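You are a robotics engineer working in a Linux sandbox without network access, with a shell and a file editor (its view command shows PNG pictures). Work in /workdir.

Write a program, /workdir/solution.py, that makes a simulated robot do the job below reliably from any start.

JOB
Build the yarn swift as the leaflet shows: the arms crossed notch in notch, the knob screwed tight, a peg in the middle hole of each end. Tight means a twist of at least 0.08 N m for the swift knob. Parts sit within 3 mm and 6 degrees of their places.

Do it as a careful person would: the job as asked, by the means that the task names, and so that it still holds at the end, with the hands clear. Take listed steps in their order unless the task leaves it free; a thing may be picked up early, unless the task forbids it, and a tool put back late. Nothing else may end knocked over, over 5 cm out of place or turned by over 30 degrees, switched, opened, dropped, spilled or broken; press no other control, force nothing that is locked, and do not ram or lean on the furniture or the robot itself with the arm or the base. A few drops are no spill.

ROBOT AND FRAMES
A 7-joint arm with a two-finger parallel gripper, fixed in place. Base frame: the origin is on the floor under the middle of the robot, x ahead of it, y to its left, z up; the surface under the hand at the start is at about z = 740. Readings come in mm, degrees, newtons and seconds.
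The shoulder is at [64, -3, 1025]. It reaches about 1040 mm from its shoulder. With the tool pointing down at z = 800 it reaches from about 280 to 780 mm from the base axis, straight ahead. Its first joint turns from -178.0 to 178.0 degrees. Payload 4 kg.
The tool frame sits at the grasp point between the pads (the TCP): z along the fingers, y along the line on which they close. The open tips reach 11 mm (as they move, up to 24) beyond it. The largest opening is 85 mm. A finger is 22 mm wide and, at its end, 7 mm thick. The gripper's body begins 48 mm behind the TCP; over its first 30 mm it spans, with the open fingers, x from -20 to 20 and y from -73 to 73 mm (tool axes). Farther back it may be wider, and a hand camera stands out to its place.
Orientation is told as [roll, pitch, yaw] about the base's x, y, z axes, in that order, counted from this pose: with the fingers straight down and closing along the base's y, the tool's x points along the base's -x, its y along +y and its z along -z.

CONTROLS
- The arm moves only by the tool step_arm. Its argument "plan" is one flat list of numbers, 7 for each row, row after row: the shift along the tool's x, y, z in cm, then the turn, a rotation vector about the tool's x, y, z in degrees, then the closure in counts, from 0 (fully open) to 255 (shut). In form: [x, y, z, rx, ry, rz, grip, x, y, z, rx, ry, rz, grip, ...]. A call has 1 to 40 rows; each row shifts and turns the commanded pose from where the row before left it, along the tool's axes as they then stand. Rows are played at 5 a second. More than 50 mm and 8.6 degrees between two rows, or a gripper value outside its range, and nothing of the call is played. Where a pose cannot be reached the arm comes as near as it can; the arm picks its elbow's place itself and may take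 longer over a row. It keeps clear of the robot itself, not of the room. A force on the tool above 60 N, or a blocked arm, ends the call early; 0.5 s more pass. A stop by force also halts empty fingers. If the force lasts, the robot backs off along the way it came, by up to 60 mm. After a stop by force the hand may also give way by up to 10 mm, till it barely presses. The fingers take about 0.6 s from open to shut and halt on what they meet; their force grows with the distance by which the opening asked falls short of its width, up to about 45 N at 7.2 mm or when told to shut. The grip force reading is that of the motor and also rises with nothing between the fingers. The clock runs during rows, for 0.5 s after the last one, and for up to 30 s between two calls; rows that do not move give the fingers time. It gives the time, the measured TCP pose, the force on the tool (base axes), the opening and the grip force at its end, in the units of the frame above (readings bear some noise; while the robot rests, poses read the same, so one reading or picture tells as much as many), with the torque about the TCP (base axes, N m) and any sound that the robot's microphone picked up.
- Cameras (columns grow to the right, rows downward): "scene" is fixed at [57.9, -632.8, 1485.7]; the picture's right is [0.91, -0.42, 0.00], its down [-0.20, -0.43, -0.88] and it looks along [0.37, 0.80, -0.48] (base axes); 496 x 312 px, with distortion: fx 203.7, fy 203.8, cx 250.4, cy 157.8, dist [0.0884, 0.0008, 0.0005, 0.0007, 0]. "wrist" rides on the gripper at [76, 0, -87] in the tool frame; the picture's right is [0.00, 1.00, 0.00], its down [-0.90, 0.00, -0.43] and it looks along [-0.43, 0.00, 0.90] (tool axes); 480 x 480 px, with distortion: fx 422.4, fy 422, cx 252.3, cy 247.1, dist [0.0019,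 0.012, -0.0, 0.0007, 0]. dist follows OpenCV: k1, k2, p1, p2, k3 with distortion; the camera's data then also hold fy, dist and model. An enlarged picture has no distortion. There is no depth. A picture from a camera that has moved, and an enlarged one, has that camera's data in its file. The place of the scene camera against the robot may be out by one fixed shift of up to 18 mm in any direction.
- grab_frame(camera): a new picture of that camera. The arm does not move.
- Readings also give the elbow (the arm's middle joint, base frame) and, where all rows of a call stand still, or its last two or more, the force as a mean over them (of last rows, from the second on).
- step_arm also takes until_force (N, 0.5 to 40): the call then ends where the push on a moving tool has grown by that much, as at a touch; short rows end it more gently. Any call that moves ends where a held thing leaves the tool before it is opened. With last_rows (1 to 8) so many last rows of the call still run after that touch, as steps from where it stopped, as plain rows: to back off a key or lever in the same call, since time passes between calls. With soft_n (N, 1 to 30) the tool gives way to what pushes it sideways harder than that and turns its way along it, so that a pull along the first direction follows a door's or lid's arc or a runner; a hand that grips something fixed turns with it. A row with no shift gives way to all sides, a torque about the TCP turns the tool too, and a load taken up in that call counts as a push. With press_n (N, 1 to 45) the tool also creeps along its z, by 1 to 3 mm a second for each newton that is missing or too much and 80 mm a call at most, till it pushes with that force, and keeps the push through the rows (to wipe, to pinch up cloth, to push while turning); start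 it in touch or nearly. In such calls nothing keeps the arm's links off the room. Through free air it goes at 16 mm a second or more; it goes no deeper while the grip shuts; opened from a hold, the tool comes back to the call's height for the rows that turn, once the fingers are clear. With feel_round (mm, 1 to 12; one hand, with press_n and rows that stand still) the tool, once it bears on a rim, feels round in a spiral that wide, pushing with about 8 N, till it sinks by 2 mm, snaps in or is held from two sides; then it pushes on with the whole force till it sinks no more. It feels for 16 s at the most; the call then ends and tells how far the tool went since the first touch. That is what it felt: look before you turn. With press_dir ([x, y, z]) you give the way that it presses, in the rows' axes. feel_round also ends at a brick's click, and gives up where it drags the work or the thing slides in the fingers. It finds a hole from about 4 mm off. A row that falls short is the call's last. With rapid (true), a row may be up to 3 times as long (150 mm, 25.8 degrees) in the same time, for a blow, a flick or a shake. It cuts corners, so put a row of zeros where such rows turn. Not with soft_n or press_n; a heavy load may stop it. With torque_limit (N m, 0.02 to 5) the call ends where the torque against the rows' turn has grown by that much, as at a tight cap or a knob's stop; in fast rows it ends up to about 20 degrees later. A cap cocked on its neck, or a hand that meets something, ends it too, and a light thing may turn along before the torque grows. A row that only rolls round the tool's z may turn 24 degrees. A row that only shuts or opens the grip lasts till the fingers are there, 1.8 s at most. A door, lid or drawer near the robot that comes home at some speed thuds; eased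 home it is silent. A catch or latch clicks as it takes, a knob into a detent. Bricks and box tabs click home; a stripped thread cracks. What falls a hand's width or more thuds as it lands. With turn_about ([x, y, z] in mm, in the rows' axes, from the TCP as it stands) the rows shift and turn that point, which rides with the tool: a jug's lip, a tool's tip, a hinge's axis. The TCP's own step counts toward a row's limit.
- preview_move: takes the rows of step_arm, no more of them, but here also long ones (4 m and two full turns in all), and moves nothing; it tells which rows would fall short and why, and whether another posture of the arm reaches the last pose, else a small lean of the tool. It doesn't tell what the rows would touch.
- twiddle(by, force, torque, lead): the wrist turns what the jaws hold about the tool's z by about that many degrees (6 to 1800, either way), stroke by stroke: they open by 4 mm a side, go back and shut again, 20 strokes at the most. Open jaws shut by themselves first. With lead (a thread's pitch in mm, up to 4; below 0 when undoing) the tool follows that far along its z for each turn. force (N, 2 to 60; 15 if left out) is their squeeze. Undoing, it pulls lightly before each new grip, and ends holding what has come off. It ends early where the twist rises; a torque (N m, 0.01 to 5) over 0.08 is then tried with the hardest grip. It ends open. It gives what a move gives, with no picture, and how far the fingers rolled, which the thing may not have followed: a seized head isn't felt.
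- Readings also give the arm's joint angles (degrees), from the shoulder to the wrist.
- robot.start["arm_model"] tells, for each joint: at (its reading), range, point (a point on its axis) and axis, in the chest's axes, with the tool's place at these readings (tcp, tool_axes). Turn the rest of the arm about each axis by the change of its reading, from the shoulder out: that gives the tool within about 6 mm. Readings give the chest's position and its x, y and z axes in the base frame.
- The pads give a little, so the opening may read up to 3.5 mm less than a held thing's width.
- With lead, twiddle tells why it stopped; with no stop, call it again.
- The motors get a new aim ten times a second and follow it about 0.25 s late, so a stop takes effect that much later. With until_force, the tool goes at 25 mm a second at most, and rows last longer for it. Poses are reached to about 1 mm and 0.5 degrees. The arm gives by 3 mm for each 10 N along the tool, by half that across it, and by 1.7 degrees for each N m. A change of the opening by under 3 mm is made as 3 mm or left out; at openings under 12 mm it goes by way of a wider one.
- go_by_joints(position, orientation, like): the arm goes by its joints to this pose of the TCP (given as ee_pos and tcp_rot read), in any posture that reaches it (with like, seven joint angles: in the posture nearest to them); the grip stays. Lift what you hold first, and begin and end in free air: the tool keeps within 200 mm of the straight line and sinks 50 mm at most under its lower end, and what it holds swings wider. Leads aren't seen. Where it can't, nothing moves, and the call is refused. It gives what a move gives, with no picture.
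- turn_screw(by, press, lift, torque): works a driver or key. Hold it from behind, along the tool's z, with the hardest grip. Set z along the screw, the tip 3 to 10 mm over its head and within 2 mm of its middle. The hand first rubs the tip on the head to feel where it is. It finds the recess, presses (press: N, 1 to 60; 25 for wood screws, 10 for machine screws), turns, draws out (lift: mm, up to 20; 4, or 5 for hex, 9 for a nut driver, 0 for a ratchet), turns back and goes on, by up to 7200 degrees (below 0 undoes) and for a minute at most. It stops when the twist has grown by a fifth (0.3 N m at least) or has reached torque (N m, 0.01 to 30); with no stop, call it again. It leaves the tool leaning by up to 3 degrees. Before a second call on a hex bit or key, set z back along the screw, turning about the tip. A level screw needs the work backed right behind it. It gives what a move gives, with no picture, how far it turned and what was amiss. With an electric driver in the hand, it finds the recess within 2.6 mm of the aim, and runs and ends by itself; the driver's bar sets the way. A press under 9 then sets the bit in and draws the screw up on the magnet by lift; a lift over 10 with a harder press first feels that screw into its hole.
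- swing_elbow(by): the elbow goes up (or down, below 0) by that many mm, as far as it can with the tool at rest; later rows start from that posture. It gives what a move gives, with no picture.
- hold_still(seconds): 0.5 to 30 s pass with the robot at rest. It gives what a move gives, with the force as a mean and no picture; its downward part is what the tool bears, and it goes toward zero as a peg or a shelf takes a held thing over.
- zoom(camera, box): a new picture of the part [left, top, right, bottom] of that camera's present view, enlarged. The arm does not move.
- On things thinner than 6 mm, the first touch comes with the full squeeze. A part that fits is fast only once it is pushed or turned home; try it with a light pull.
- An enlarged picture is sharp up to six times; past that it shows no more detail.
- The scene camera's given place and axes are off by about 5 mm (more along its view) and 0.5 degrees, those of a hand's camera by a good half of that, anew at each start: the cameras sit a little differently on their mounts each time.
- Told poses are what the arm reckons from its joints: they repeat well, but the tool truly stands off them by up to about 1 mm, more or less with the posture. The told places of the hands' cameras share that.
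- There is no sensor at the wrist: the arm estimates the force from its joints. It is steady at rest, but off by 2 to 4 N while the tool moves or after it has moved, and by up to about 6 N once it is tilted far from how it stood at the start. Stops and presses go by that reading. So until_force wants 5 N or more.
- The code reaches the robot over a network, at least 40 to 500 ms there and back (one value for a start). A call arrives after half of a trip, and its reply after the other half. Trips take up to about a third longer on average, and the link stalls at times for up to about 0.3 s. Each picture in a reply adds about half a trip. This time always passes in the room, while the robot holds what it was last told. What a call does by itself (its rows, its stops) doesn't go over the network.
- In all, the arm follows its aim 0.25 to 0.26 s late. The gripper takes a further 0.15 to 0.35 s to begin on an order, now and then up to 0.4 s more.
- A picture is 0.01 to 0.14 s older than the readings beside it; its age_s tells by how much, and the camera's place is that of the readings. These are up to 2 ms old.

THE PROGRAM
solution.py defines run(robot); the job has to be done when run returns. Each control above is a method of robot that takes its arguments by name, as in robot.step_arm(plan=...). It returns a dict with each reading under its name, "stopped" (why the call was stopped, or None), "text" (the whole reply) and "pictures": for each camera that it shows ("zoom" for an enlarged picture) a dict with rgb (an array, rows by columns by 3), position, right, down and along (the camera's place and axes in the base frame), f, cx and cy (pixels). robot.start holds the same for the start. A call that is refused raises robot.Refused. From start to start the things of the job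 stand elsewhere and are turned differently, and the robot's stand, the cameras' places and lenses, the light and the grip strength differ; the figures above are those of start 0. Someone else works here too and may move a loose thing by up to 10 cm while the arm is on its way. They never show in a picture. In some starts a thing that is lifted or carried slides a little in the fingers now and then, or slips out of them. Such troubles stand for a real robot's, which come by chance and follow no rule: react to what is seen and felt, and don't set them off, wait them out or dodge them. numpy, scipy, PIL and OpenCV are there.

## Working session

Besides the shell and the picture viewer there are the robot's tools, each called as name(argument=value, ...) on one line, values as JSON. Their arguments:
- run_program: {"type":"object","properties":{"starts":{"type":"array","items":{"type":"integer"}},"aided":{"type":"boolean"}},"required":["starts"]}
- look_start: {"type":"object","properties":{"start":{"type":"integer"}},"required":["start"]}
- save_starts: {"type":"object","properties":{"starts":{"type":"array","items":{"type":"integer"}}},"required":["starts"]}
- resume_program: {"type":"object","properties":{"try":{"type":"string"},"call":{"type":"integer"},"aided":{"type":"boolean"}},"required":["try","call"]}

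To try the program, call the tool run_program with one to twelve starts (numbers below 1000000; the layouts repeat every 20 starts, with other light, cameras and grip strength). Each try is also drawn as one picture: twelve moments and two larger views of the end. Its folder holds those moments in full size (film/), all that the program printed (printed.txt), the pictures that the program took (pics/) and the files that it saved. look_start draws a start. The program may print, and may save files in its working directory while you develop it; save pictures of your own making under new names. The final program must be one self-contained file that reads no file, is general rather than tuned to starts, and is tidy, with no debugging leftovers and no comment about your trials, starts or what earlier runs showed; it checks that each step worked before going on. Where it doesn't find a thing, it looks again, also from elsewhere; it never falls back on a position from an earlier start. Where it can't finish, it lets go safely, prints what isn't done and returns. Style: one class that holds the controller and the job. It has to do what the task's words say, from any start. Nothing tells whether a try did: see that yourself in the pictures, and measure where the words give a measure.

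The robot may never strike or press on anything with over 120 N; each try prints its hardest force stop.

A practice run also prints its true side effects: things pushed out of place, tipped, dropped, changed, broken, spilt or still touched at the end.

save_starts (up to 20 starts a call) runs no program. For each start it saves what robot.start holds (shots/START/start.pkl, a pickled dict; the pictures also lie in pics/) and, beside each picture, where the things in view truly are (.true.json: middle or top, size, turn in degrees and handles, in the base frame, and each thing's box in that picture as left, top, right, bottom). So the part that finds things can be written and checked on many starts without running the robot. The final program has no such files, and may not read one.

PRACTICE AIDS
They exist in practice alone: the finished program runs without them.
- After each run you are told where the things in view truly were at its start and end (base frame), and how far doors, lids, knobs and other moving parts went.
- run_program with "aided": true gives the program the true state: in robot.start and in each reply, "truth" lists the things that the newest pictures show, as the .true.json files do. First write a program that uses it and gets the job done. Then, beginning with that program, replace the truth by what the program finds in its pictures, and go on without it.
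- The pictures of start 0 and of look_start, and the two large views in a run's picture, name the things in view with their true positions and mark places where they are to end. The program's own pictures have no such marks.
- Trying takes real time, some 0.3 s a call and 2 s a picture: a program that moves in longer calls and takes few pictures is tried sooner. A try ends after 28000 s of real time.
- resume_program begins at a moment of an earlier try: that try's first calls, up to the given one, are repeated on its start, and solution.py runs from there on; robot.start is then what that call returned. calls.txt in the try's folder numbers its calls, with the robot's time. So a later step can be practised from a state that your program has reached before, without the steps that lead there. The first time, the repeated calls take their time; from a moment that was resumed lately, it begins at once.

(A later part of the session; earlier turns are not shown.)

```bash
cd /workdir && cat src/c_arm.py && sed -n 1,480p src/d_job.py
```

```text
# ---------------------------------------------------------------- the robot's arm

def links_of(start):
    """The shoulder's place, the lengths of the links, and joint ranges that keep off stretched postures."""
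    model = start["arm_model"]
    points = np.array(model["point"] + [model["tcp"]]) + start["chest position"]
    low, high = np.array(model["range"]).T
    low[3], low[5] = 14, 6
    return SimpleNamespace(shoulder=np.r_[points[0, :2], points[1, 2]], low=low, high=high,
                           lengths=norm(points[[3, 5, 7]] - points[[1, 3, 5]], axis=1))


def posture(links, tool):
    """The joint angles, with the elbow straight up, that reach a pose; None where there are none."""
    (upper, fore, hand), along = links.lengths, tool[:3, 2]
    wrist = tool[:3, 3] - hand * along - links.shoulder
    cosine = (wrist @ wrist - upper ** 2 - fore ** 2) / (2 * upper * fore)
    if abs(cosine) > 1:
        return None
    elbow = np.arccos(cosine)
    lift = np.arccos(wrist[2] / norm(wrist)) - np.arctan2(fore * np.sin(elbow), upper + fore * cosine)
    outward = unit(wrist * FLAT)
    forearm, sideways = outward * np.sin(lift + elbow) + Z * np.cos(lift + elbow), np.cross(Z, outward)
    twist = np.arctan2(-along @ sideways, along @ np.cross(sideways, forearm))
    hinge = sideways * np.cos(twist) + np.cross(sideways, forearm) * np.sin(twist)
    roll = np.arctan2(np.cross(hinge, tool[:3, 1]) @ along, -hinge @ tool[:3, 1])
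    joints = np.degrees([np.arctan2(wrist[1], wrist[0]), lift, 0, elbow, twist,
                         np.arccos(np.clip(forearm @ along, -1, 1)), roll])
    return joints if ((joints > links.low) & (joints < links.high)).all() else None


def strain(links, tool):
    """How awkward a pose is for the arm: infinite at or near the limits of its joints."""
    joints = posture(links, tool)
    margin = -1 if joints is None else min((joints - links.low).min(), (links.high - joints).min())
    return np.inf if margin < 8 else 30 / margin + abs(joints[4]) / 60 + abs(joints[6]) / 90


def passable(links, poses):
    """Whether the arm can follow these poses without a jump in any joint."""
    joints = [posture(links, pose) for pose in poses]
    return all(angles is not None for angles in joints) and np.abs(np.diff(joints, axis=0)).max() < 50


def line(start, end, step, long_way=False):
    """Poses along a straight move, at most step mm apart, from the start to the end."""
    first = tool_angles(start[:3, :3])
    change, shift = wrap(tool_angles(end[:3, :3]) - first), end[:3, 3] - start[:3, 3]
    change[0] -= long_way * np.copysign(360, change[0])
    count = 1 + int(max(norm(shift) / step, np.abs(change).sum() / np.clip(step / 4, 1, 8)))
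    return [pose_of(start[:3, 3] + share * shift, tool_axes(*first + share * change))
            for share in np.linspace(0, 1, count + 1)]


def raised(pose, rise):
    return shifted(pose, Z * rise)


def gap_between(pose, other):
    """The distance and the angle between two poses."""
    return norm(difference(pose, other).reshape(2, 3), axis=1)


# ---------------------------------------------------------------- ways to hold and to lay parts

def arm_grasps(pose):
    """Tool poses across an arm, beside its notch and with the camera over the bore, each with a cost."""
    across = min(pose[:3, 1], pose[:3, 2], key=lambda axis: abs(axis[2]))
    depths = (17, 23) if abs(pose[2, 2]) > 0.7 else (25,)
    holds = product(depths, ((32, 0), (50, 0), (40, 20), (70, 0), (45, -20)))
    for (rank, (depth, (offset, lean))), side in product(enumerate(holds), (1, -1)):
        x = side * pose[:3, 0]
        z = np.cross(x, across) * -np.sign(np.cross(x, across)[2])
        y = np.cross(z, x)
        yield 3 * rank, pose_of(pose[:3, 3] - offset * x - depth * z, turn(y * lean) @ np.c_[x, y, z])


def turned_grasps(kind, pose):
    """Tool poses that close squarely on a turned part's axis, each with a cost."""
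    axis = pose[:3, 2]
    yaws = range(0, 360, 15) if abs(axis[2]) > 0.95 else (heading(axis), heading(-axis))
    if axis[2] > 0.95:
        offset, heights, leans = (0, 0, 0), GRIP_HEIGHTS[kind][:1], (25, 35, 15, 45, 0) if kind == "peg" else (0, 20, 35)
    else:
        offset, heights, leans = (4, 0, -17), GRIP_HEIGHTS[kind], (-28, -15, 0, -40, 15, 30, 50)
    for (rank, (height, lean)), yaw in product(enumerate(product(heights, leans)), yaws):
        axes = tool_axes(yaw, lean)
        axes = swing(axes[:, 1], axes[:, 1] - axes[:, 1] @ axis * axis) @ axes
        yield 2 * rank, pose_of(place(pose, Z * height) + axes @ offset, axes)


def spun(pose, axis, step=15):
    return [nudged(pose, np.r_[0, 0, 0, axis * angle]) for angle in range(0, 360, step)]


def orbited(pose, centre, angle):
    """The pose turned about the upright line through a point."""
    return pose_of(centre, turn(Z * angle)) @ pose_of(-centre) @ pose


def onto_axis(pose, target):
    """A turned part's pose moved by the least turn onto that of a target."""
    return pose_of(target[:3, 3], swing(pose[:3, 2], target[:3, 2]) @ pose[:3, :3])


class SwiftBuilder:
    """Drives the robot and builds the swift. A RuntimeError is a mishap to look into and then try again."""

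    def __init__(self, robot):
        self.robot = robot
        self.links = links_of(robot.start)
        self.parts = {}
        self.held = self.handled = self.in_hand = self.board = self.block = None
        self.floor = TABLE + BOARD_THICKNESS
        self.asked = WIDE_OPEN
        self.calibrated = self.surveyed = self.tight = self.heard_fall = False
        self.note(robot.start)
        self.mount = told_mount(robot.start["pictures"]["wrist"], self.tool)

    # ------------------------------------------------------------ moving

    def note(self, reply):
        """Take in the readings of a call, and tell why it stopped."""
        axes = Rotation.from_euler("xyz", reply["tcp_rot"], degrees=True).as_matrix() @ tool_axes(0)
        self.tool, self.force, self.opening = pose_of(reply["ee_pos"], axes), reply["ft_force"], reply["grip_width"]
        self.aim = self.tool
        self.heard_fall |= "thud" in str(reply.get("heard"))
        if self.held:
            self.parts[self.held] = self.tool @ self.in_hand
            if self.opening < 8:
                name, self.held = self.held, None
                raise RuntimeError(f"the {name} slipped out of the fingers")
        return reply.get("stopped")

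    def follow(self, poses, **options):
        """Play the steps between these poses, and come to rest.

        The joints stick and slip, so only part of the error that is left goes into the start of the next move.
        """
        closure = max(0, round(255 * (1 - self.asked / WIDE_OPEN)))
        steps = [inv(before) @ after for before, after in zip(poses, poses[1:] + poses[-1:])]
        rows = [[*step[:3, 3] / 10, *turn_of(step[:3, :3]), closure] for step in steps]
        for first in range(0, len(rows), 40):
            stopped = self.note(self.robot.step_arm(plan=np.ravel(rows[first:first + 40]).tolist(), **options))
            if stopped:
                return stopped
        if "press_n" not in options and (gap_between(self.tool, poses[-1]) < (3, 2)).all():
            self.aim = nudged(poses[-1], 0.4 * (len(poses) > 1) * difference(self.tool, poses[-1]))
        return None

    def move(self, goal, step=20, **options):
        return self.follow(line(self.aim, goal, step), **options)

    def rise(self, height, step=20):
        self.move(raised(self.aim, height), step)

    def set_opening(self, opening):
        if opening != self.asked:
            self.asked = opening
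            self.follow([self.aim])

    def settle(self, goal, rises=(), again=3):
        """Come down on a pose by way of these heights over it, and land anew while the hand ends beside it."""
        for rise in (*rises, 0):
            self.move(raised(goal, rise), 8)
        for _ in range(again):
            if (np.abs(difference(self.tool, goal)) < (0.35, 0.35, 0.5, 0.35, 0.35, 0.35)).all():
                break
            self.follow(line(self.aim, raised(goal, 2.5), 8) + line(raised(goal, 2.5), goal, 8))

    def feel_to(self, goal, step=5, limit=8):
        """Move gently to a pose; False where something is in the way."""
        before, last = self.force, self.tool
        for attempt in range(6):
            if not self.move(goal, step, until_force=limit):
                return gap_between(self.tool, goal)[0] < 4
            if norm(np.subtract(self.force, before)) > limit or attempt and gap_between(self.tool, last)[0] < 1:
                break
            last = self.tool
        return gap_between(self.tool, goal)[0] < 1

    def route(self, start, goal):
        """The lowest clear way: straight up, across, and straight down."""
        step = 16 if self.held else 30
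        lowest = min(start[2, 3], goal[2, 3])
        for height, long_way in product(np.arange(lowest, max(lowest + 1, TABLE + 360), 12), (False, True)):
            above = [raised(pose, max(0, height - pose[2, 3])) for pose in (start, goal)]
            legs = line(start, above[0], step), line(*above, step, long_way), line(above[1], goal, step)
            poses = sum(legs, [])
            if passable(self.links, poses) and all(self.free(pose) for pose in legs[1][:1] + legs[1][::-1]):
                return poses
        return None

    def travel(self, goal):
        poses = self.route(self.aim, goal)
        if not poses:
            legs = [self.route(self.aim, self.hub()), self.route(self.hub(), goal)]
            if not all(legs):
                raise RuntimeError("there is no clear way")
            poses = legs[0] + legs[1]
        stopped = self.follow(poses)
        if stopped or (gap_between(self.tool, goal) > (6, 3)).any():
            raise RuntimeError(f"the hand did not arrive: {stopped or 'out of reach'}")

    def hub(self):
        """A high pose in the middle of the work, with room to turn."""
        outward = unit(((self.tool if self.board is None else self.board)[:3, 3] - self.links.shoulder) * FLAT)
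        return pose_of(self.links.shoulder * FLAT + 470 * outward + Z * (TABLE + 330), tool_axes(heading(-outward), 15))

    def unwind(self):
        """Rise, and go by the joints to the hub with the elbow straight up."""
        self.rise(max(0, TABLE + 240 - self.tool[2, 3]))
        goal = self.hub()
        angles = Rotation.from_matrix(goal[:3, :3] @ tool_axes(0)).as_euler("xyz", degrees=True)
        try:
            self.note(self.robot.go_by_joints(position=goal[:3, 3].tolist(), orientation=angles.tolist(),
                                              like=posture(self.links, goal).tolist()))
        except self.robot.Refused:
            self.move(goal)

    # ------------------------------------------------------------ room to move

    def ground(self, points):
        """The height of the table, the board or the pegs' block under points."""
        if self.board is None:
            return np.full(np.shape(points)[:-1], self.floor)
        local = place(inv(self.board), points)[..., :2]
        heights = np.where(((local > BOARD_EDGES[0] - 4) & (local < BOARD_EDGES[1] + 4)).all(axis=-1), self.floor, TABLE)
        if self.block is not None:
            heights = heights + BLOCK_HEIGHT * (np.abs(local - self.block) < BLOCK_SIZE / 2 + 2).all(axis=-1)
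        return heights

    def room(self, tool, opening, skip=None, load=None):
        """How far the hand, with a part in it, is from the other parts and the leaflet, and how high over the ground."""
        boxes = hand_boxes(opening)
        corners = place(tool, box_corners(boxes))
        if load is not None:
            corners = np.r_[corners, place(tool @ load, SURFACES[kind_of(skip)])]
        gaps = [100.0]
        if self.board is not None:
            behind = place(inv(self.board), corners)[:, 1]
            gaps.append((LEAFLET_DISTANCE + LEAFLET_SLOPE * (corners[:, 2] - TABLE) - behind).min())
        for kind, pose in self.others(skip):
            points = place(pose, SURFACES[kind])
            points = points[points[:, 2] > corners[:, 2].min() - 40]
            gaps.append(box_distance(boxes, place(inv(tool), points)).min(initial=100))
            if load is not None:
                gaps.append(distance(kind_of(skip), place(inv(tool @ load), points)).min(initial=100))
        return min(gaps), (corners[:, 2] - self.ground(corners)).min()

    def free(self, tool):
        """Whether the hand as it is may pass through this pose."""
        gap, height = self.room(tool, self.opening, self.held, self.in_hand if self.held else None)
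        return gap > 12 and height > 25

    def accessible(self, tool, opening, margin, skip=None):
        """Whether the open hand can come straight down to this pose."""
        rooms = (self.room(raised(tool, rise), opening, skip) for rise in (0, 20, 45, HOVER))
        return (np.isfinite(strain(self.links, raised(tool, HOVER)))
                and all(gap > margin and height > 1.5 for gap, height in rooms))

    # ------------------------------------------------------------ seeing

    def others(self, name):
        return [(kind_of(other), pose) for other, pose in self.parts.items() if other != name]

    def look(self, point=None, width=None):
        """A picture from the wrist; with a width, an enlarged one of so many mm round a point."""
        if width is None:
            picture = self.robot.grab_frame(camera="wrist")["pictures"]["wrist"]
        else:
            whole = make_view(self.robot.start["pictures"]["wrist"], self.tool, self.opening, self.mount)
            picture = self.robot.zoom(camera="wrist", box=box_round(whole, point, width))["pictures"]["zoom"]
        return make_view(picture, self.tool, self.opening, self.mount)

    def viewpoint(self, target, span, aside=0, lean=25):
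        """A pose that has a point in the middle of the picture, as near to the wish as the arm and the room allow."""
        outward = heading(self.links.shoulder - target)
        changes = product((0, 25, -25, 50, -50, 80, -80, 120, -120), (0, 12, -12, 24, -25, 36), (0, 60, 120))
        for more_aside, more_lean, farther in sorted(changes, key=lambda change: np.abs(change) @ (1, 2, 1)):
            axes = tool_axes(outward + aside + more_aside, lean + more_lean)
            sight = axes @ self.mount[:3, 2]
            tool = pose_of(target - (span + farther) * sight - axes @ self.mount[:3, 3], axes)
            if np.isfinite(strain(self.links, tool)) and (np.array(self.room(tool, self.opening)) > (25, 50)).all():
                return tool
        return None

    def looks(self, *wishes, width=None):
        """Pictures from those of the wished viewpoints that can be reached."""
        for target, *wish in wishes:
            tool = self.viewpoint(target, *wish)
            if tool is not None:
                self.travel(tool)
                yield self.look(target, width)

    def refit(self, name, views, spread, reach, guesses=()):
        """Correct a part's pose from pictures, trying other guesses too; False where they do not show it."""
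        found = max((fit(views, kind_of(name), guess, spread, reach, self.others(name))
                     for guess in (self.parts[name], *guesses)), key=lambda found: found.score * (found.amount > 12))
        if found.score > GOOD_FIT and found.amount > 12:
            self.parts[name] = found.pose
            return True
        return False

    def still_there(self, name, view):
        """Follow small moves of a part that rests on something."""
        return self.refit(name, [view], (3, 3, 0.3, 0.2, 0.2, 2 if name in ARMS else 0.01), 4)

    def check_hold(self, views):
        """Measure how the held part sits in the fingers, where it may have slid."""
        kind, axes, others = kind_of(self.held), self.tool[:3, :3], self.others(self.held)
        found = fit(views, kind, self.tool @ self.in_hand, (2, 0.6, 2, 0.6, 2, 0.6), 2.5, others, axes)
        if found.score < GOOD_FIT + 0.1:
            guesses = [self.tool @ pose_of((x, 0, z), turn(Y * angle)) @ self.in_hand
                       for angle, (x, z) in product((0, 8, -8, 18, -18), ((0, 0), (-4, 8), (8, 0), (-8, 0)))]
            slid = [fit(views, kind, guess, (6, 0.6, 6, 0.6, 8, 0.6), 6, others, axes) for guess in guesses]
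            found = max([found] + [other for other in slid if other.amount > 0.5 * found.amount],
                        key=lambda other: other.score)
        if found.score < GOOD_FIT - 0.1:
            raise RuntimeError(f"the {self.held} does not show in the fingers as it should")
        self.parts[self.held], self.in_hand = found.pose, inv(self.tool) @ found.pose

    # ------------------------------------------------------------ finding

    def guesses(self, kind, view, point, turns):
        """Poses, on the ground in these turns, of a part whose middle shows at a point."""
        sight = (point - view.camera[:3, 3]) / (point[2] - view.camera[2, 3])
        poses = [resting(kind, axes, point * FLAT + Z * self.ground(point)) for axes in turns]
        return [shifted(pose, sight * FLAT * (place(pose, MIDDLES[kind])[2] - point[2])) for pose in poses]

    def sightings(self, name, view):
        """For each thing in a picture that may be this part, the poses that it may have."""
        kind, others = kind_of(name), self.others(name)
        if kind == "foot":
            return [self.guesses(kind, view, point, [np.eye(3)])
                    for point in find_blobs(view, kind, self.floor + 10, 65, 0.08)]
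        if kind == "knob":
            turns = [np.eye(3), turn(X * 180)] + [turn(Z * angle) @ turn(Y * 90) for angle in range(0, 360, 45)]
            lying = [self.guesses(kind, view, point, turns)
                     for point in find_blobs(view, kind, self.floor + 15, 15, 0.15, others)]
            return lying + ([[raised(self.seat(name), rise) for rise in (0, 6, 12)]] if self.cross() else [])
        if kind == "peg":
            turns = [turn(Z * way) @ turn(Y * tilt) for way, tilt in product((0, 180), (90, 65, 115))]
            lying = [self.guesses(kind, view, middle, turn(Z * angle) @ turns)
                     for middle, angle in find_bars(view, kind, self.floor + 9, PEG_LENGTH - 10, 16, 0.08, others)]
            heads = find_heads([view], *field_of(view, self.floor + PEG_LENGTH))
            holes = [[self.hole(arm, end)] for arm, end in HOLES if self.seated(arm)]
            return lying + [[pose_of(head - Z * PEG_LENGTH)] for head in heads] + holes
        turns = [turn(X * roll) for roll in (0, 180, 90)]
        lying = [[pose for along in (0, 25, -25, 50, -50, 75, -75)
                  for pose in self.guesses(kind, view, middle + along * direction(angle), turn(Z * angle) @ turns)]
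                 for middle, angle in find_bars(view, kind, self.floor + 15, ARM_LENGTH, ARM_WIDTH, 0.08, others)]
        return lying + ([spun(self.seat("lower arm"), Z, 6)[:30]] if self.surveyed and "foot" in self.parts else [])

    def vacant(self, name, pose):
        """Whether a part may be in this pose: before the leaflet, and not where one of its kind is known to be."""
        kind = kind_of(name)
        middle = place(pose, MIDDLES[kind])
        if self.calibrated and place(inv(self.board), middle)[1] > LEAFLET_DISTANCE:
            return False
        return all(norm(middle - place(other, MIDDLES[kind])) > 12 or kind == "arm" and abs(pose[:3, 0] @ other[:3, 0]) < 0.9
                   for other_kind, other in self.others(name) if other_kind == kind)

    def unrest(self, name, pose):
        """How far a part in this pose would hang in the air or lie sunk in the bench."""
        points = place(pose, SURFACES[kind_of(name)])
        ground = self.ground(points)
        gaps = [(points[:, 2] - ground).min()] + [gap_of(*other, kind_of(name), pose) for other in self.others(name)]
        return max(min(gaps), (np.minimum(ground, self.floor) - points[:, 2]).max())

    def rough_fits(self, name, views, guesses):
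        """Fits from each guess, the best first. Two views give the height, so then a part must rest on something."""
        kind = kind_of(name)
        spread = (15, 15, 3, 1, 1, 0.01) if kind == "foot" else (15, 15, 6, 8, 8, 12)
        fits = [fit(views, kind, guess, spread, 14 if kind != "knob" else 8, self.others(name)) for guess in guesses]
        fits = [found for found in fits if found.amount > 20 and self.vacant(name, found.pose)]
        for found in fits if len(views) > 1 else ():
            found.score -= np.clip(0.03 * (self.unrest(name, found.pose) - 2), 0, 0.2)
        return sorted(fits, key=lambda found: -found.score)

    def lay(self, name, views):
        """Take a part that nearly lies level on the ground as lying exactly so, where the pictures agree."""
        kind, pose = kind_of(name), self.parts[name]
        self.parts[name] = levelled(kind, pose, self.ground(place(pose, MIDDLES[kind])))
        near = (gap_between(self.parts[name], pose) < ((8, 12) if kind == "knob" else (3, 2))).all()
        if not (near and self.refit(name, views, (3, 3, 0.05, 0.05, 0.05, 2), 3)):
            self.parts[name] = pose

    def confirm(self, name, guesses):
        """Look closely, from two sides once the camera is calibrated, and take the guess that fits best."""
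        kind = kind_of(name)
        middle = place(guesses[0], MIDDLES[kind])
        wishes = [(middle, 320, 0, 25), (middle, 320, 60, 0)]
        views = list(self.looks(*wishes[:1 + self.calibrated], width={"knob": 110, "peg": 170}.get(kind)))
        fits = self.rough_fits(name, views, guesses)
        if fits:
            fits += self.rough_fits(name, views, lookalikes(kind, fits[0].pose))
        best = max(fits, key=lambda found: found.score, default=None)
        if best is None or best.score < GOOD_FIT:
            return False
        self.parts[name] = best.pose
        self.lay(name, views)
        return True

    def sweep(self, near=None):
        """Pictures of the whole bench, beginning near a point: from above, then from the side."""
        if self.board is None:
            ahead = heading(self.tool[:3, 3] - self.links.shoulder)
            targets = [self.links.shoulder * FLAT + 560 * direction(ahead + aside) + Z * self.floor
                       for aside in (0, 30, -30, 60, -60)]
        else:
            targets = list(place(self.board, [(x, y, 0) for y in (-70, 90) for x in (0, 170, -170, 330, -330)]))
        if near is not None:
            targets = [near * FLAT + Z * self.floor] + sorted(targets, key=lambda target: norm(target - near))
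        for span, aside, lean in ((460, 0, 25), (340, 80, 5)):
            yield from self.looks(*[(target, span, aside, lean) for target in targets])

    def find(self, name, near=None):
        """Find a part near a point or where it last was, or else anywhere on the bench."""
        kind, last = kind_of(name), self.parts.pop(name, None)
        likely, tried = [], []
        if last is not None:
            near = place(last, MIDDLES[kind])
            likely = [[last], [levelled(kind, pose, self.ground(near)) for pose in lookalikes(kind, last)]]
        for view in self.sweep(near):
            groups = [self.rough_fits(name, [view], guesses) for guesses in self.sightings(name, view) + likely]
            for fits in sorted(filter(None, groups), key=lambda fits: -fits[0].score):
                spot, score = place(fits[0].pose, MIDDLES[kind]) * FLAT, fits[0].score
                if score > max([FAIR_FIT] + [old + 0.05 for other, old in tried if norm(other - spot) < 40]):
                    if self.confirm(name, [found.pose for found in fits[:10]]):
                        return
                    tried.append((spot, score))
        raise LookupError(f"the {name} is nowhere to be seen")

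    def seek(self, name):
        """Find a part that is not needed just now."""
        try:
            self.find(name)
        except LookupError as trouble:
            print(f"Going on, though {trouble}.")

    def sort_arms(self):
        """The arms are alike: the lower one is that whose notch looks up."""
        if set(ARMS) <= self.parts.keys():
            poses = [self.parts[name] for name in ARMS]
            self.parts.update(zip(ARMS, sorted(poses, key=lambda pose: (round(tilt_of(pose) / 90), -pose[2, 3]))))

    def find_pegs(self):
        """Find the pegs that stand in their block, and the board's direction from their pattern."""
        for view in self.sweep(place(self.board, X * BOARD_EDGES[0, 0] * 0.8)):
            for centre in find_blobs(view, "peg", self.floor + BLOCK_HEIGHT, 60, 0.1, self.others(None)):
                top = centre * FLAT + Z * (self.floor + 1 + PEG_LENGTH)
                views = list(self.looks((top, 190, 0, 25), (top, 190, 70, 15)))
                fits = [fit(views, "peg", pose_of(head - Z * PEG_LENGTH), (3, 3, 0.3, 0.1, 0.1, 0.01), 3)
                        for head in find_heads(views, top, 200)] if views else []
                fits = sorted((found for found in fits if found.score > GOOD_FIT), key=lambda found: -found.score)
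                if len(fits) >= 3:
                    self.parts.update(zip(PEGS, [found.pose for found in fits]))
                    places = [found.pose[:3, 3] for found in fits[:4]]
                    errors = [wrap(4 * (heading(b - a) - heading(self.board[:3, 0]))) / 4
                              for a, b in combinations(places, 2) if np.abs(norm(b - a) - PEG_SPACINGS).min() < 3]
                    self.board = nudged(self.board, np.r_[0, 0, 0, Z * np.median(errors or [0])])
                    local = place(inv(self.board), places)[:, :2]
                    self.block = (local.min(axis=0) + local.max(axis=0)) / 2
                    return
        raise LookupError("the pegs are nowhere to be seen")

    def calibrate_camera(self):
        """Find how the camera sits on the hand, from the foot and the arms seen in several turns of it."""
        target = (self.parts["foot"][:3, 3] + self.parts["upper arm"][:3, 3]) / 2
        views = list(self.looks((target, 330, 0, 25), (target, 290, 80, 0), (target, 230, 0, 12), (target, 290, -80, 0)))
        for reach in (8, 3, 2):
            sightings = []
            for name in ("foot", *ARMS):
                kind = kind_of(name)
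                self.parts[name] = levelled(kind, self.parts[name], self.floor)
                spread = (reach, reach, 0.5, 0.05, 0.05, 2 if name in ARMS else 0.01)
                fits = [fit([view], kind, self.parts[name], spread, reach, self.others(name)) for view in views]
                sightings += [(name, self.parts[name], found.matches[0]) for found in fits if found.score > FAIR_FIT]
            if len(sightings) < 6:
                raise RuntimeError("too little was seen to calibrate the camera")
            self.mount, self.floor = calibrate(sightings, self.mount, self.floor)
            for view in views:
                view.camera = view.tool @ self.mount
            for name in ("foot", *ARMS):
                kind = kind_of(name)
                self.parts[name], *others = [levelled(kind, pose, self.floor) for pose in lookalikes(kind, self.parts[name])]
                self.refit(name, views, (4, 4, 0.02, 0.02, 0.02, 1 if name in ARMS else 0.01), max(reach, 5), others)
        self.calibrated = True

    def survey(self):
        """Find all the parts and calibrate the camera."""
        self.parts.clear()
        self.find("foot")
        foot = self.parts["foot"][:3, 3] * FLAT + Z * self.floor
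        self.board = pose_of(foot, turn(Z * (heading(foot - self.links.shoulder) - 90)))
        for name in ARMS:
            self.find(name, place(self.board, -70 * Y))
        self.calibrate_camera()
        self.sort_arms()
        along = self.parts["upper arm"][:3, 0]
        self.board = pose_of(self.parts["foot"][:3, 3] * FLAT + Z * self.floor,
                             turn(Z * heading(along * np.sign(along @ self.board[:3, 0]))))
        self.find_pegs()
        self.find("knob", place(self.board, X * BOARD_EDGES[1, 0] * 0.75))
        self.surveyed = True
        for name in PEGS:
            if name not in self.parts:
                self.seek(name)

    def look_round(self, doubted=None):
        """Check that every part is where it is thought to be, and find the doubted one and those that are not."""
        self.set_opening(WIDE_OPEN)
        self.heard_fall = False
        views = list(self.looks(*[(place(self.board, (x, 0, 40)), 370) for x in (-170, 0, 170)]))
        if self.cross():
            self.track_cross("lower arm", views, 12)
        astray = {name: pose for name, pose in self.parts.items() if name == doubted
                  or fit(views, kind_of(name), pose, (1, 1, 0.3, 0.3, 0.3, 0.3), 2, self.others(name)).score < GOOD_FIT}
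        for name in astray:
            del self.parts[name]
        for name, pose in astray.items():
            self.parts[name] = pose
            self.seek(name)
        self.sort_arms()

    # ------------------------------------------------------------ handling

    def supposing(self, parts):
        """A copy to plan with, which takes the parts to be elsewhere."""
        twin = copy(self)
        twin.parts = parts
        return twin

    def top_side(self, name):
        """The direction of that side of a part which belongs on top."""
        return self.parts[name][:3, 2] * (-1 if name == "upper arm" else 1)

    def grasps(self, name):
        """The grasps that the arm can reach, the easiest first, raised till the fingertips clear the ground."""
        kind, pose = kind_of(name), self.parts[name]
```

```bash
cd /workdir && sed -n 481,970p src/d_job.py
```

```text
        tips = box_corners(hand_boxes(10 if kind == "peg" else 26)[[0, 4]])
        bottom = place(pose, SURFACES[kind])[:, 2].min()
        ranked = []
        for cost, tool in arm_grasps(pose) if kind == "arm" else turned_grasps(kind, pose):
            corners = place(tool, tips)
            tool = raised(tool, max(0, (np.maximum(self.ground(corners), bottom) + 2.5 - corners[:, 2]).max()))
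            ranked.append((cost + strain(self.links, tool), tool))
        return [tool for cost, tool in sorted(ranked, key=lambda entry: entry[0]) if np.isfinite(cost)]

    def delivery(self, name, tool, goals, margins=(8, 3)):
        """Of a part's goals, the one that is easiest to reach when it is held from this pose of the tool."""
        ends = [goal @ inv(self.parts[name]) @ tool for goal in goals]
        costs = [strain(self.links, end) if end[2, 2] < 0.05 and end[2, 0] > -0.7 else np.inf for end in ends]
        for margin, index in product(margins, np.argsort(costs)):
            if np.isfinite(costs[index]) and self.accessible(ends[index], OPENINGS[kind_of(name)], margin, name):
                return goals[index]
        return None

    def plan(self, name, goals):
        """A grasp and an opening with which a part can be taken to one of its goals, which depend on the grasp."""
        kind = kind_of(name)
        fits = (OPENINGS[kind], 7), (OPENINGS[kind], 3), (TIGHT_OPENINGS[kind], 1)
        for (opening, margin), tool in product(fits, self.grasps(name)):
            if (self.accessible(tool, opening, margin)
                    and self.delivery(name, tool, goals(name, tool), [max(margin, 3)]) is not None):
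                gaps = [self.room(raised(tool, rise), opening, name, inv(tool) @ self.parts[name])[0]
                        for rise in (0, 15, 30, 45)]
                if min(gaps) > min(gaps[0], 0) - 3:
                    return tool, opening
        return None

    def grasp(self, name, goals):
        """Shut the fingers on a part, following it if it is moved meanwhile; False where no grasp will do."""
        self.handled = name
        for _ in range(5):
            plan = self.plan(name, goals)
            if plan is None:
                return False
            tool, opening = plan
            in_hand = inv(tool) @ self.parts[name]
            self.set_opening(opening)
            self.travel(raised(tool, HOVER))
            if self.still_there(name, self.look()):
                goal = self.parts[name] @ inv(in_hand)
                if opening < OPENINGS[kind_of(name)]:
                    self.settle(raised(goal, 32))
                if self.feel_to(raised(goal, 6)) and self.still_there(name, self.look()):
                    self.settle(self.parts[name] @ inv(in_hand), (3,))
                    self.set_opening(0)
                    if self.opening > 12:
                        self.held, self.in_hand = name, inv(self.tool) @ self.parts[name]
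                        return True
                    self.set_opening(opening)
                self.rise(tool[2, 3] + HOVER - self.tool[2, 3])
            self.set_opening(WIDE_OPEN)
            self.find(name)
        raise RuntimeError(f"the {name} could not be gripped")

    def lift(self):
        name, start = self.held, self.aim
        if not self.feel_to(raised(start, 25), limit=10):
            self.move(start, 5)
            self.release()
            raise RuntimeError(f"the {name} is caught")
        self.check_hold([self.look()])

    def release(self, back=0):
        """Open the fingers, a little at first, draw them back and up, and look."""
        name, self.held = self.held, None
        self.set_opening(self.opening + 5)
        self.set_opening(OPENINGS[kind_of(name)])
        if back:
            self.move(self.aim @ pose_of(-back * Z), 8)
        self.rise(HOVER - back)
        return self.look()

    def free_spots(self, name, axes):
        """Poses for a part on the board, in easy reach and clear of the other parts and of the cross to be."""
        kind = kind_of(name)
        spots = product((0, 50, -30), (-115, -145, -170)) if kind == "arm" else product((105, -105, 150, -150), (-70, 75))
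        poses = [resting(kind, axes, spot) for spot in place(self.board, [(x, y, 0.3) for x, y in spots])
                 if norm((spot - self.links.shoulder) * FLAT) < self.links.lengths[:2].sum() - 45]
        return [pose for pose in poses if all(gap_of(kind, pose, *other) > 20 for other in self.others(name))]

    def parkings(self, name, tool):
        """Goals on the board that bring a part the right way up, or as near to it as one grasp can."""
        kind, pose, top = kind_of(name), self.parts[name], self.top_side(name)
        wrong = angle_between(top, Z)
        if kind != "arm":
            axes = (turn(tool[:3, 1] * 90) if kind == "knob" and wrong > 125 else swing(top, Z)) @ pose[:3, :3]
            return [orbited(spot, place(spot, MIDDLES[kind]), angle)
                    for spot in self.free_spots(name, axes) for angle in range(0, 360, 30)]
        # An arm that is not the right way up is set on its edge, leaning so far that it tips on.
        rolls = [0] if wrong < 45 else [68, -68] if wrong > 135 else [np.copysign(50, np.cross(top, Z) @ pose[:3, 0])]
        level = turn(Z * -self.skew(name)) @ levelled(kind, pose, 0)[:3, :3]
        spots = [spot for roll in rolls for spot in self.free_spots(name, level @ turn(X * roll))]
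        return [raised(spot, max(0, 2 - self.room(spot @ inv(pose) @ tool, OPENINGS[kind], name)[1])) for spot in spots]

    def put_down(self):
        """Set the held part down on a free spot of the board."""
        name = self.held
        goal = self.delivery(name, self.tool, self.parkings(name, self.tool))
        if goal is None:
            raise RuntimeError(f"there is no place for the {name}")
        self.travel(raised(goal @ inv(self.in_hand), 35))
        self.check_hold([self.look()])
        goal = onto_axis(self.parts[name], goal) @ inv(self.in_hand)
        if self.feel_to(raised(goal, 3), 3, 6):
            self.settle(goal, again=1)
        view = self.release(30)
        if self.refit(name, [view], (3, 3, 1, 2, 2, 2), 4) and angle_between(self.top_side(name), Z) < 5:
            self.lay(name, [view])
        else:
            self.find(name)

    def park(self, name):
        """Move a part to a free spot; False where no grasp will do."""
        if not self.grasp(name, self.parkings):
            return False
        self.lift()
        self.put_down()
        return True

    def uncover(self, name):
        """Move the loose part, or turn the cross, that keeps the hand from a part."""
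        fixed = [name, "foot", *self.cross()] + ["knob"] * self.tight
        for other, pose in list(self.parts.items()):
            if other not in fixed and gap_of(kind_of(name), self.parts[name], kind_of(other), pose) < 100:
                rest = {key: value for key, value in self.parts.items() if key != other}
                twin = self.supposing(rest)
                if twin.plan(name, twin.parkings) is not None and self.park(other):
                    return
        for angle in (20, -20, 32, -32, 45, -45) if self.cross() else ():
            twin = self.supposing(self.turned_cross(angle))
            if twin.plan(name, twin.parkings) is not None and self.turn_cross(angle):
                return
        raise LookupError(f"the {name} is out of the hand's reach")

    def take(self, name, goals):
        """Grasp a part so that it can be brought to one of its goals, first righting or uncovering it if need be."""
        def workable(_, tool):
            (x, y, z), (least, most) = self.top_side(name) @ tool[:3, :3], WORKING_LEANS[kind_of(name)]
            return goals(tool) if abs(y) < 0.1 and least < np.degrees(np.arctan2(x, -z)) < most else []

        for _ in range(8):
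            if self.grasp(name, workable):
                return
            if not self.park(name):
                self.uncover(name)
        raise RuntimeError(f"the {name} cannot be held as it must")

    def fetch(self, name, goals):
        """Pick a part up, and tell the goal to bring it to."""
        self.take(name, goals)
        self.lift()
        goal = self.delivery(name, self.tool, goals(self.tool))
        if goal is None:
            raise RuntimeError(f"the {name} cannot be brought to its place")
        return goal

    # ------------------------------------------------------------ the swift

    def seat(self, name):
        """Where an arm or the knob belongs: centred on the part under it."""
        if name == "knob":
            return pose_of(self.parts["foot"][:3, 3] * FLAT + Z * (self.floor + KNOB_SEAT))
        if name == "lower arm":
            under, axes = self.parts["foot"], self.board[:3, :3]
        else:
            under = self.parts["lower arm"]
            axes = turn(Z * (heading(under[:3, 0]) + 90)) @ turn(X * 180)
        return pose_of(under[:3, 3] * FLAT + Z * (self.floor + WASHER_TOP + ARM_HEIGHT / 2), axes)

    def seated(self, name):
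        if not {name, "foot", "lower arm"} <= self.parts.keys():
            return False
        pose, seat = self.parts[name], self.seat(name)
        crossed = name != "upper arm" or self.seated("lower arm") and abs(pose[:3, 0] @ seat[:3, 1]) < 0.1
        return norm(pose[:3, 3] - seat[:3, 3]) < 3 and angle_between(pose[:3, 2], seat[:3, 2]) < 6 and crossed

    def skew(self, name):
        """How far an arm is turned from the board's direction."""
        return wrap(2 * (heading(self.parts[name][:3, 0]) - heading(self.board[:3, 0]))) / 2

    def hole(self, arm, end):
        """Where a peg belongs in a middle hole."""
        return pose_of(place(self.parts[arm], X * end * MIDDLE_HOLE) * FLAT
                       + Z * (self.floor + WASHER_TOP + ARM_HEIGHT - PIN_LENGTH))

    def peg_in(self, arm, end):
        """The peg that stands in a middle hole, if there is one."""
        if not self.seated(arm):
            return None
        hole = self.hole(arm, end)
        return next((name for name in PEGS if name in self.parts and norm(self.parts[name][:3, 3] - hole[:3, 3]) < 5
                     and angle_between(self.parts[name][:3, 2], hole[:3, 2]) < 6), None)

    def cross(self):
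        """The parts that turn together round the stud."""
        return [arm for arm in ARMS if self.seated(arm)] + list(filter(None, (self.peg_in(*hole) for hole in HOLES)))

    def turned_cross(self, angle):
        """Where all the parts would be with the cross turned by an angle."""
        centre = self.parts["foot"][:3, 3]
        return {**self.parts, **{name: orbited(self.parts[name], centre, angle) for name in self.cross()}}

    def track_cross(self, arm, views, reach):
        """Follow the turn of the cross by one of its arms. Gives that arm as seen, tipped or not; None if it is not."""
        found = fit(views, "arm", self.parts[arm], (1, 1, 0.05, 1.5, 1.5, 3), reach, self.others(arm))
        if found.score < GOOD_FIT or found.amount < 12:
            return None
        self.parts = self.turned_cross(wrap(heading(found.pose[:3, 0]) - heading(self.parts[arm][:3, 0])))
        return found.pose

    def turn_cross(self, angle):
        """Lead the cross round between loosely open fingers; False where there is no room for that."""
        before, members, centre = self.parts, self.cross(), self.parts["foot"][:3, 3]
        loose = [(kind_of(name), pose) for name, pose in before.items() if name not in ("foot", *members)
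                 and norm((pose[:3, 3] - centre) * FLAT) > 5]
        arms = [name for name in members if name in ARMS]
        stages = [self.supposing(self.turned_cross(share * angle)) for share in np.linspace(0, 1, 7)]
        gaps = [min((gap_of("arm", stage.parts[arm], *other) for arm, other in product(arms, loose)), default=100)
                for stage in stages]
        if min(gaps) < min(gaps[0], 4) - 1:
            return False
        choices = [(arm, pose_of(place(before[arm], 85 * end * X) + 17 * Z, tool_axes(heading(before[arm][:3, 0]) + yaw)))
                   for arm, end, yaw in product(arms, (1, -1), (0, 180))]
        for arm, tool in sorted(choices, key=lambda choice: strain(self.links, choice[1])):
            arc = [orbited(tool, centre, step) for step in np.linspace(0, angle + np.copysign(1.3, angle), 3 + int(abs(angle)))]
            if passable(self.links, arc) and all(stage.accessible(orbited(tool, centre, share * angle), OPENINGS["arm"], 5)
                                                 for share, stage in zip(np.linspace(0, 1, 7), stages)):
                break
        else:
            return False
        self.set_opening(OPENINGS["arm"])
        self.travel(raised(tool, HOVER))
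        if not self.feel_to(tool):
            raise RuntimeError(f"something is in the way beside the {arm}")
        self.set_opening(ARM_WIDTH + 4)
        self.follow([self.aim] + arc, until_force=10)
        self.set_opening(OPENINGS["arm"])
        self.rise(HOVER)
        self.parts = self.turned_cross(angle)
        if self.track_cross(arm, [self.look()], 8) is None:
            raise RuntimeError("the cross did not turn as it should")
        return True

    # ------------------------------------------------------------ the job

    def make_way(self):
        """Move the knob aside if the cross would cover it."""
        reach = np.abs(place(inv(self.seat("lower arm")), self.parts["knob"][:3, 3])[:2])
        if reach.min() < 55 and reach.max() < ARM_LENGTH / 2 + 50:
            self.park("knob")

    def sight_stud(self):
        """Measure the held part and the stud, with whatever is on it, from just beside it."""
        view = self.look()
        self.check_hold([view])
        for name in ("foot", *[arm for arm in ARMS if arm != self.held and self.seated(arm)]):
            if not self.refit(name, [view], (1.5, 1.5, 0.02, 0.02, 0.02, 0.01 if name == "foot" else 1), 3):
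                raise RuntimeError(f"the {name} is not where it was")

    def fit_arm(self, name):
        """Put an arm on the stud: the lower one along the board, the upper one across it, notch in notch."""
        def goals(_=None):
            return spun(self.seat(name), Z, 180)

        def seating(rise):
            return raised(min(goals(), key=lambda goal: gap_between(goal, chosen)[1]) @ inv(self.in_hand), rise)

        chosen, stud = self.fetch(name, goals), STUD_TOP - WASHER_TOP
        for aside in (0 * X, 0 * X, X, -X, Y, -Y):
            beside = 45 * seating(0)[:3, 1] * FLAT
            self.travel(shifted(seating(stud + 20), beside * np.sign(beside @ (self.tool - seating(0))[:3, 3])))
            self.sight_stud()
            self.travel(seating(stud + 16))
            self.settle(shifted(seating(stud + 2), aside), (5, 2.5))
            if self.feel_to(shifted(seating(ARM_HEIGHT / 2 + 3), aside), 1.5, 6):
                break
            self.move(seating(stud + 20), 5)
        else:
            raise RuntimeError(f"the {name} does not go on the stud")
        # An arm that catches on the rounded edges of the notch slides home as the fingers open.
        self.feel_to(seating(0.3), 1.5, 6)
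        view = self.release()
        guesses = [raised(onto_axis(self.parts[name], self.seat(name)), rise) for rise in (0, ARM_HEIGHT / 2)]
        if not (self.refit(name, [view], (1.5, 1.5, 2, 1, 1, 1.5), 3, guesses) and self.seated(name)):
            raise RuntimeError(f"the {name} does not sit on the stud")
        self.parts[name] = onto_axis(self.parts[name], self.seat(name))
        self.refit(name, [view], (1, 1, 0.02, 0.02, 0.02, 1), 2)

    def roll(self, angle, **options):
        return self.follow([self.aim @ pose_of(axes=turn(Z * share * angle))
                            for share in np.linspace(0, 1, 2 + abs(angle) // 12)], **options)

    def start_thread(self):
        """Bring the held knob onto the stud, turn it back and then forward; False where its thread does not take."""
        axes = tool_axes(heading(self.links.shoulder - self.seat("knob")[:3, 3]) + 30)

        def seating(rise):
            return pose_of(self.seat("knob")[:3, 3] + Z * rise - axes @ self.in_hand[:3, 3], axes)

        stud = STUD_TOP - KNOB_SEAT
        self.travel(shifted(seating(stud + 25), -45 * axes[:, 0]))
        self.sight_stud()
        if angle_between(self.in_hand[:3, 2], -Z) > 2.5 or norm(self.in_hand[:2, 3]) > 1.5:
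            return False
        self.travel(seating(stud + 16))
        self.settle(seating(stud + 2), (5, 2.5))
        self.feel_to(seating(stud - 4), 1, 6)
        self.follow([self.aim] * 3, press_n=4)
        self.roll(-120, press_n=4)
        self.roll(280, press_n=4)
        return self.tool[2, 3] < seating(stud - 3.5)[2, 3] or not self.feel_to(raised(self.aim, 25), 2)

    def tighten(self):
        """Screw the knob down till the twist rises, centring the hand on it between the turns."""
        self.held = None
        for _ in range(8):
            left = self.parts["knob"][2, 3] - self.seat("knob")[2, 3]
            angle = float(np.clip(left / THREAD_PITCH * 360 + 180, 360, 720))
            stopped = self.note(self.robot.twiddle(by=angle, force=15, torque=KNOB_TORQUE, lead=THREAD_PITCH))
            self.set_opening(OPENINGS["knob"])
            if not self.refit("knob", [self.look()], (0.3, 0.3, 3, 0.1, 0.1, 0.01), 3):
                break
            if stopped and "torque" in stopped and self.seated("knob"):
                self.tight = True
                break
            self.settle(pose_of(self.parts["knob"][:3, 3] + Z * KNOB_HEIGHT, tool_axes(tool_angles(self.tool[:3, :3])[0])))
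        self.rise(HOVER)
        if not self.tight:
            raise RuntimeError("the knob did not come tight")

    def fit_knob(self):
        """Start the knob on the thread, unless it is on it already, and tighten it."""
        def goals(_):
            return spun(onto_axis(self.parts["knob"], self.seat("knob")), Z, 90)

        for _ in range(5):
            offset = (self.parts["knob"] - self.seat("knob"))[:3, 3]
            if norm(offset * FLAT) < 3 and offset[2] < STUD_TOP - KNOB_SEAT - 3:
                self.parts["knob"] = raised(self.seat("knob"), offset[2])
                self.take("knob", goals)
                return self.tighten()
            self.fetch("knob", goals)
            if self.start_thread():
                return self.tighten()
            self.put_down()
        raise RuntimeError("the knob does not go on the stud")

    def spare_peg(self):
        """A peg that is in no hole yet: one that stands if there is one, and the nearest to the foot."""
        spare = [name for name in PEGS if name not in self.cross()]
        if not self.parts.keys() & spare:
            self.find(spare[0])
        return min(self.parts.keys() & spare, key=lambda name: (
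            tilt_of(self.parts[name]) > 18, norm((self.parts[name] - self.parts["foot"])[:2, 3])))

    def sight_hole(self, arm, end, reach):
        """Measure the held peg and the mouth of its hole in the same pictures."""
        mouth = place(self.hole(arm, end), Z * PIN_LENGTH)
        views = [self.look(), self.look(mouth + 10 * unit(self.tool[:3, 0] * FLAT), 95)]
        self.check_hold(views)
        seen = self.track_cross(arm, views, reach)
        if seen is None:
            raise RuntimeError(f"the {arm} is not where it was")
        return place(seen, (end * MIDDLE_HOLE, 0, np.copysign(ARM_HEIGHT / 2, seen[2, 2])))

    def insert_peg(self, arm, end, goal):
        """Lower the held peg into its hole, or draw it out again where it rubs.

        A peg that rubs tips the cross too lightly to be felt, so the hand stops to look after each step.
        """
        def seating(depth):
            inward = PEG_INSET * unit((self.parts[arm][:3, 3] - mouth) * FLAT)
            tip = mouth * FLAT + inward + Z * (goal[2, 3] + PIN_LENGTH - depth)
            return onto_axis(tool @ self.in_hand, pose_of(tip)) @ inv(self.in_hand)

        tool, mouth = goal @ inv(self.in_hand), self.hole(arm, end)[:3, 3]
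        self.travel(seating(-20))
        mouth = self.sight_hole(arm, end, 8)
        self.move(seating(-9), 5)
        for depth in (-4, -1, 2, 5, 9):
            self.move(seating(depth), 1)
            seen = self.sight_hole(arm, end, 3)
            if depth > 0 and seen[2] < mouth[2] - TIP_LIMIT:
                self.move(seating(-3), 0.5)
                self.move(seating(-20), 5)
                return False
            mouth += (seen - mouth) * (0.5, 0.5, 0.4 * (depth < 0))
        self.move(seating(PIN_LENGTH - 0.5), 1)
        return True

    def fit_peg(self, arm, end):
        """Stand a peg in a middle hole, with the hand in line with the arm so that the camera sees the next hole."""
        def goals(tool):
            grip, along = inv(self.parts[name]) @ tool, self.parts[arm][:3, 0]
            return [goal for goal in spun(onto_axis(self.parts[name], self.hole(arm, end)), Z)
                    if abs((goal @ grip)[:3, 1] @ along) < 0.6]

        name = self.spare_peg()
        goal = self.fetch(name, goals)
        if not any(self.insert_peg(arm, end, goal) for _ in range(5)):
            raise RuntimeError(f"the {name} does not go into its hole")
        view = self.release()
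        self.track_cross(arm, [view], 5)
        if not self.refit(name, [view], (2, 2, 1, 2, 2, 0.01), 4) or self.peg_in(arm, end) != name:
            raise RuntimeError(f"the {name} does not stand in its hole")
        self.parts[name] = self.hole(arm, end)
        if self.heard_fall:
            raise RuntimeError("something was heard to fall")

    def square_cross(self):
        """Turn the cross back to the board's direction if it has been spun."""
        for _ in range(4):
            skew = self.skew("lower arm")
            if abs(skew) < SKEW_LIMIT or not self.turn_cross(np.clip(-skew, -45, 45)):
                return

    def undone(self):
        """What the job still lacks, by what was last seen."""
        lacks = [f"the {name} is not on the stud" for name in ARMS if not self.seated(name)]
        if not (self.tight and self.seated("knob")):
            lacks.append("the knob is not tight")
        if self.seated("lower arm") and abs(self.skew("lower arm")) > SKEW_LIMIT + 1:
            lacks.append("the cross stands askew")
        empty = sum(not self.peg_in(*hole) for hole in HOLES)
        return lacks + [f"no peg stands in {empty} of the middle holes"] * (empty > 0)

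    def build(self):
        """Take the leaflet's steps in their order, leaving out those that are done."""
        if not self.surveyed:
            self.survey()
        for name in ("foot", *ARMS, "knob"):
            if name not in self.parts:
                self.find(name)
        if not self.seated("lower arm"):
            self.make_way()
        for name in ARMS:
            if not self.seated(name):
                self.fit_arm(name)
        if not (self.tight and self.seated("knob")):
            self.fit_knob()
        # The hole next to the bench's edge comes last, so that its peg stands there for the shortest time.
        for hole in sorted(HOLES, key=lambda hole: (hole[0], -place(inv(self.board), self.hole(*hole)[:3, 3])[1])):
            if not self.peg_in(*hole):
                self.fit_peg(*hole)
        self.square_cross()
        self.look_round()

    def let_go(self):
        """Set down whatever is held, and rise clear with the hand open."""
        try:
            if self.held:
                self.put_down()
        except (RuntimeError, LookupError):
            if self.held:
                self.feel_to(raised(self.tool, -self.room(self.tool, self.opening, self.held, self.in_hand)[1]))
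        self.held = None
        self.set_opening(max(self.opening, OPENINGS["peg"]))
        self.unwind()
        self.set_opening(WIDE_OPEN)

    def run(self):
        self.unwind()
        troubled = False
        for _ in range(12):
            try:
                if troubled:
                    self.let_go()
                    if self.surveyed:
                        self.look_round(self.handled)
                troubled = False
                self.build()
                if not self.undone():
                    break
            except (RuntimeError, self.robot.Refused) as trouble:
                print(f"Trying again, as {trouble}.")
                troubled = True
            except LookupError as trouble:
                print(f"Giving up, as {trouble}.")
                break
        self.let_go()
        lacks = self.undone()
        print("Not done: " + "; ".join(lacks) + "." if lacks else "The swift is built.")


def run(robot):
    SwiftBuilder(robot).run()
```

```bash
cd /workdir && cat build.sh h_none.py ed.py dev.py mkstate.py; ls; ls runs | tail -20; df -h . | tail -1
```

```text
#!/bin/bash
# build.sh [final] | build.sh [hookfile]
cd /workdir
if [ "$1" = final ]; then cat src/[a-d]_*.py > solution.py; else cat src/[a-d]_*.py $1 debug.py > solution.py; fi
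python -m pyflakes solution.py 2>/dev/null | head; python -c "import solution"
LIMIT = 1600
def sub(path, *pairs):
    s = open(path).read()
    for old, new in zip(pairs[::2], pairs[1::2]):
        assert s.count(old) == 1, (s.count(old), old)
        s = s.replace(old, new)
    open(path, 'w').write(s)
def method(name, new, path='/workdir/src/d_job.py'):
    import re
    s = open(path).read()
    m = re.search(r'^( *)def %s\(' % name, s, re.M); ind = m.group(1)
    e = re.compile(r'^\n+(?= {0,%d}\S)' % len(ind), re.M).search(s, m.end())
    end = e.start() if e else len(s)
    s = s[:m.start()] + (new.strip('\n') + '\n' if new else '') + s[end + (0 if new else 1):]
    open(path, 'w').write(s)
J = '/workdir/src/d_job.py'
import pickle,glob,sys,time
exec(open('src/a_geometry.py').read()+open('src/b_vision.py').read())
np.set_printoptions(precision=2,suppress=True,linewidth=200)
X0=np.array([1.84,-0.1,-2.19,-0.41,0.06,0.27])
def load(run,mount=None):
    V=[]
    for p in pickle.load(open('runs/%s/log.pkl'%run,'rb')):
        if mount is None: mount=told_mount(p,pose_of(p['p'],p['R']))
        v=make_view(p,pose_of(p['p'],p['R']),p['w'],mount); v.truth=p['truth']; v.mount=mount; V.append(v)
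    return V
def tpose(t):
    c=np.array(t['centre']); R=turn(Z*t['yaw'])
    if 'arm' in t['name']: return 'arm',pose_of(c,R@turn(X*180*(t['tilt']>90)))
    k=t['name'].split()[1]; return k,pose_of(c-Z*PROFILES[k][-1,1]/2,R)
def things(v): return [tpose(t) for t in v.truth if t['name'].startswith('swift')]
def draw(v,items,s=2,hand=False,crop=None,others=()):
    im=cv2.resize(np.uint8(v.rgb)[:,:,::-1],None,fx=s,fy=s,interpolation=cv2.INTER_CUBIC)
    for k,P in items:
        e=outline(k,place(inv(P),v.camera[:3,3])); pts=place(P,e[:,:3]); h=hidden(v,pts,others)
        for q,hh in zip(project(v,pts),h): cv2.circle(im,tuple(np.int32(np.round(((q+.5)*s-.5)*8))),8,(255,0,255) if hh else (0,255,0),-1,cv2.LINE_AA,3)
    if hand:
        for b in v.hand[:8]:
            q=project(v,place(v.tool,box_corners([b]))); cv2.polylines(im,[cv2.convexHull(np.int32(q*s))],True,(0,255,255),1)
    if crop is not None:
        c=np.int32(project(v,crop[0])*s); r=crop[1]; im=cv2.copyMakeBorder(im,r,r,r,r,0)[c[1]:c[1]+2*r,c[0]:c[0]+2*r]
    return im
def sheet(ims,cols,f='v/t1.png'):
    h=max(i.shape[0] for i in ims);w=max(i.shape[1] for i in ims); ims=[cv2.copyMakeBorder(i,0,h-i.shape[0],0,w-i.shape[1],0) for i in ims]
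    while len(ims)%cols: ims.append(ims[0]*0)
    cv2.imwrite(f,np.vstack([np.hstack(ims[k:k+cols]) for k in range(0,len(ims),cols)]))
def loadv(run):
    d=pickle.load(open(glob.glob('runs/%s*/views.pkl'%run)[0],'rb')); V=[]
    for p in d['views']:
        v=make_view(dict(p['picture'],rgb=cv2.imdecode(p['picture']['rgb'],1)),p['tool'],p['opening'],p['mount']); v.__dict__.update({k:p[k] for k in p if k not in('picture','tool')}); V.append(v)
    return V
def show(v,s=1.3,**k):
    items=[(kind_of(n),p) for n,p in v.parts.items()]
    im=draw(v,[],s=s)
    for n,(kk,P) in enumerate(items):
        e=outline(kk,place(inv(P),v.camera[:3,3])); pts=place(P,e[:,:3]); h=hidden(v,pts,items[:n]+items[n+1:])
        for q in project(v,pts)[~h]: cv2.circle(im,tuple(np.int32(np.round(((q+.5)*s-.5)*8))),7,(0,255,0),-1,cv2.LINE_AA,3)
    return im
import sys,pickle,glob,base64
d=pickle.load(open(glob.glob('runs/%s*/views.pkl'%sys.argv[1])[0],'rb')); v=d['views'][int(sys.argv[2])]
S={k:v[k] for k in 'parts held in_hand mount floor board block tight home'.split() if k in v}; S.update(model=d['model'],chest=d['chest'])
open('state.py','w').write('STATE = %r\n'%base64.b64encode(pickle.dumps(S)))
print(v['clock']); [print(l.strip()) for l in open(glob.glob('runs/%s*/calls.txt'%sys.argv[1])[0]) if abs(float(l.split()[1])-v['clock'])<4]
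an_peg.py
an_settle.py
base.py
build.sh
debug.py
dev.py
ea.py
ed.py
es.sh
exp_carry.py
exp_drop.py
exp_rel.py
exp_rock.py
g1.py
g2.py
h_none.py
h_servo.py
h_x.py
last.sh
log.txt
mkstate.py
mo.py
model.py
mont.py
pics
prof.py
runs
shots
solution.py
src
src_031
start0
state.py
t2.py
t3.py
t4.py
t5.py
t_cal.py
t_det.py
t_z.py
t_z2.py
t_z3.py
t_z4.py
v
vis0.py
025_start1
026_start1
027_start1
028_start1
029_start1
030_start1
031_start2
031_start3
031_start5
031_start6
031_start7
031_start8
032_start2
033_start2
034_start2
035_start2
036_start2
036_start3
036_start6
036_start8
/dev/vda        252G  2.9G   79G   4% /
```

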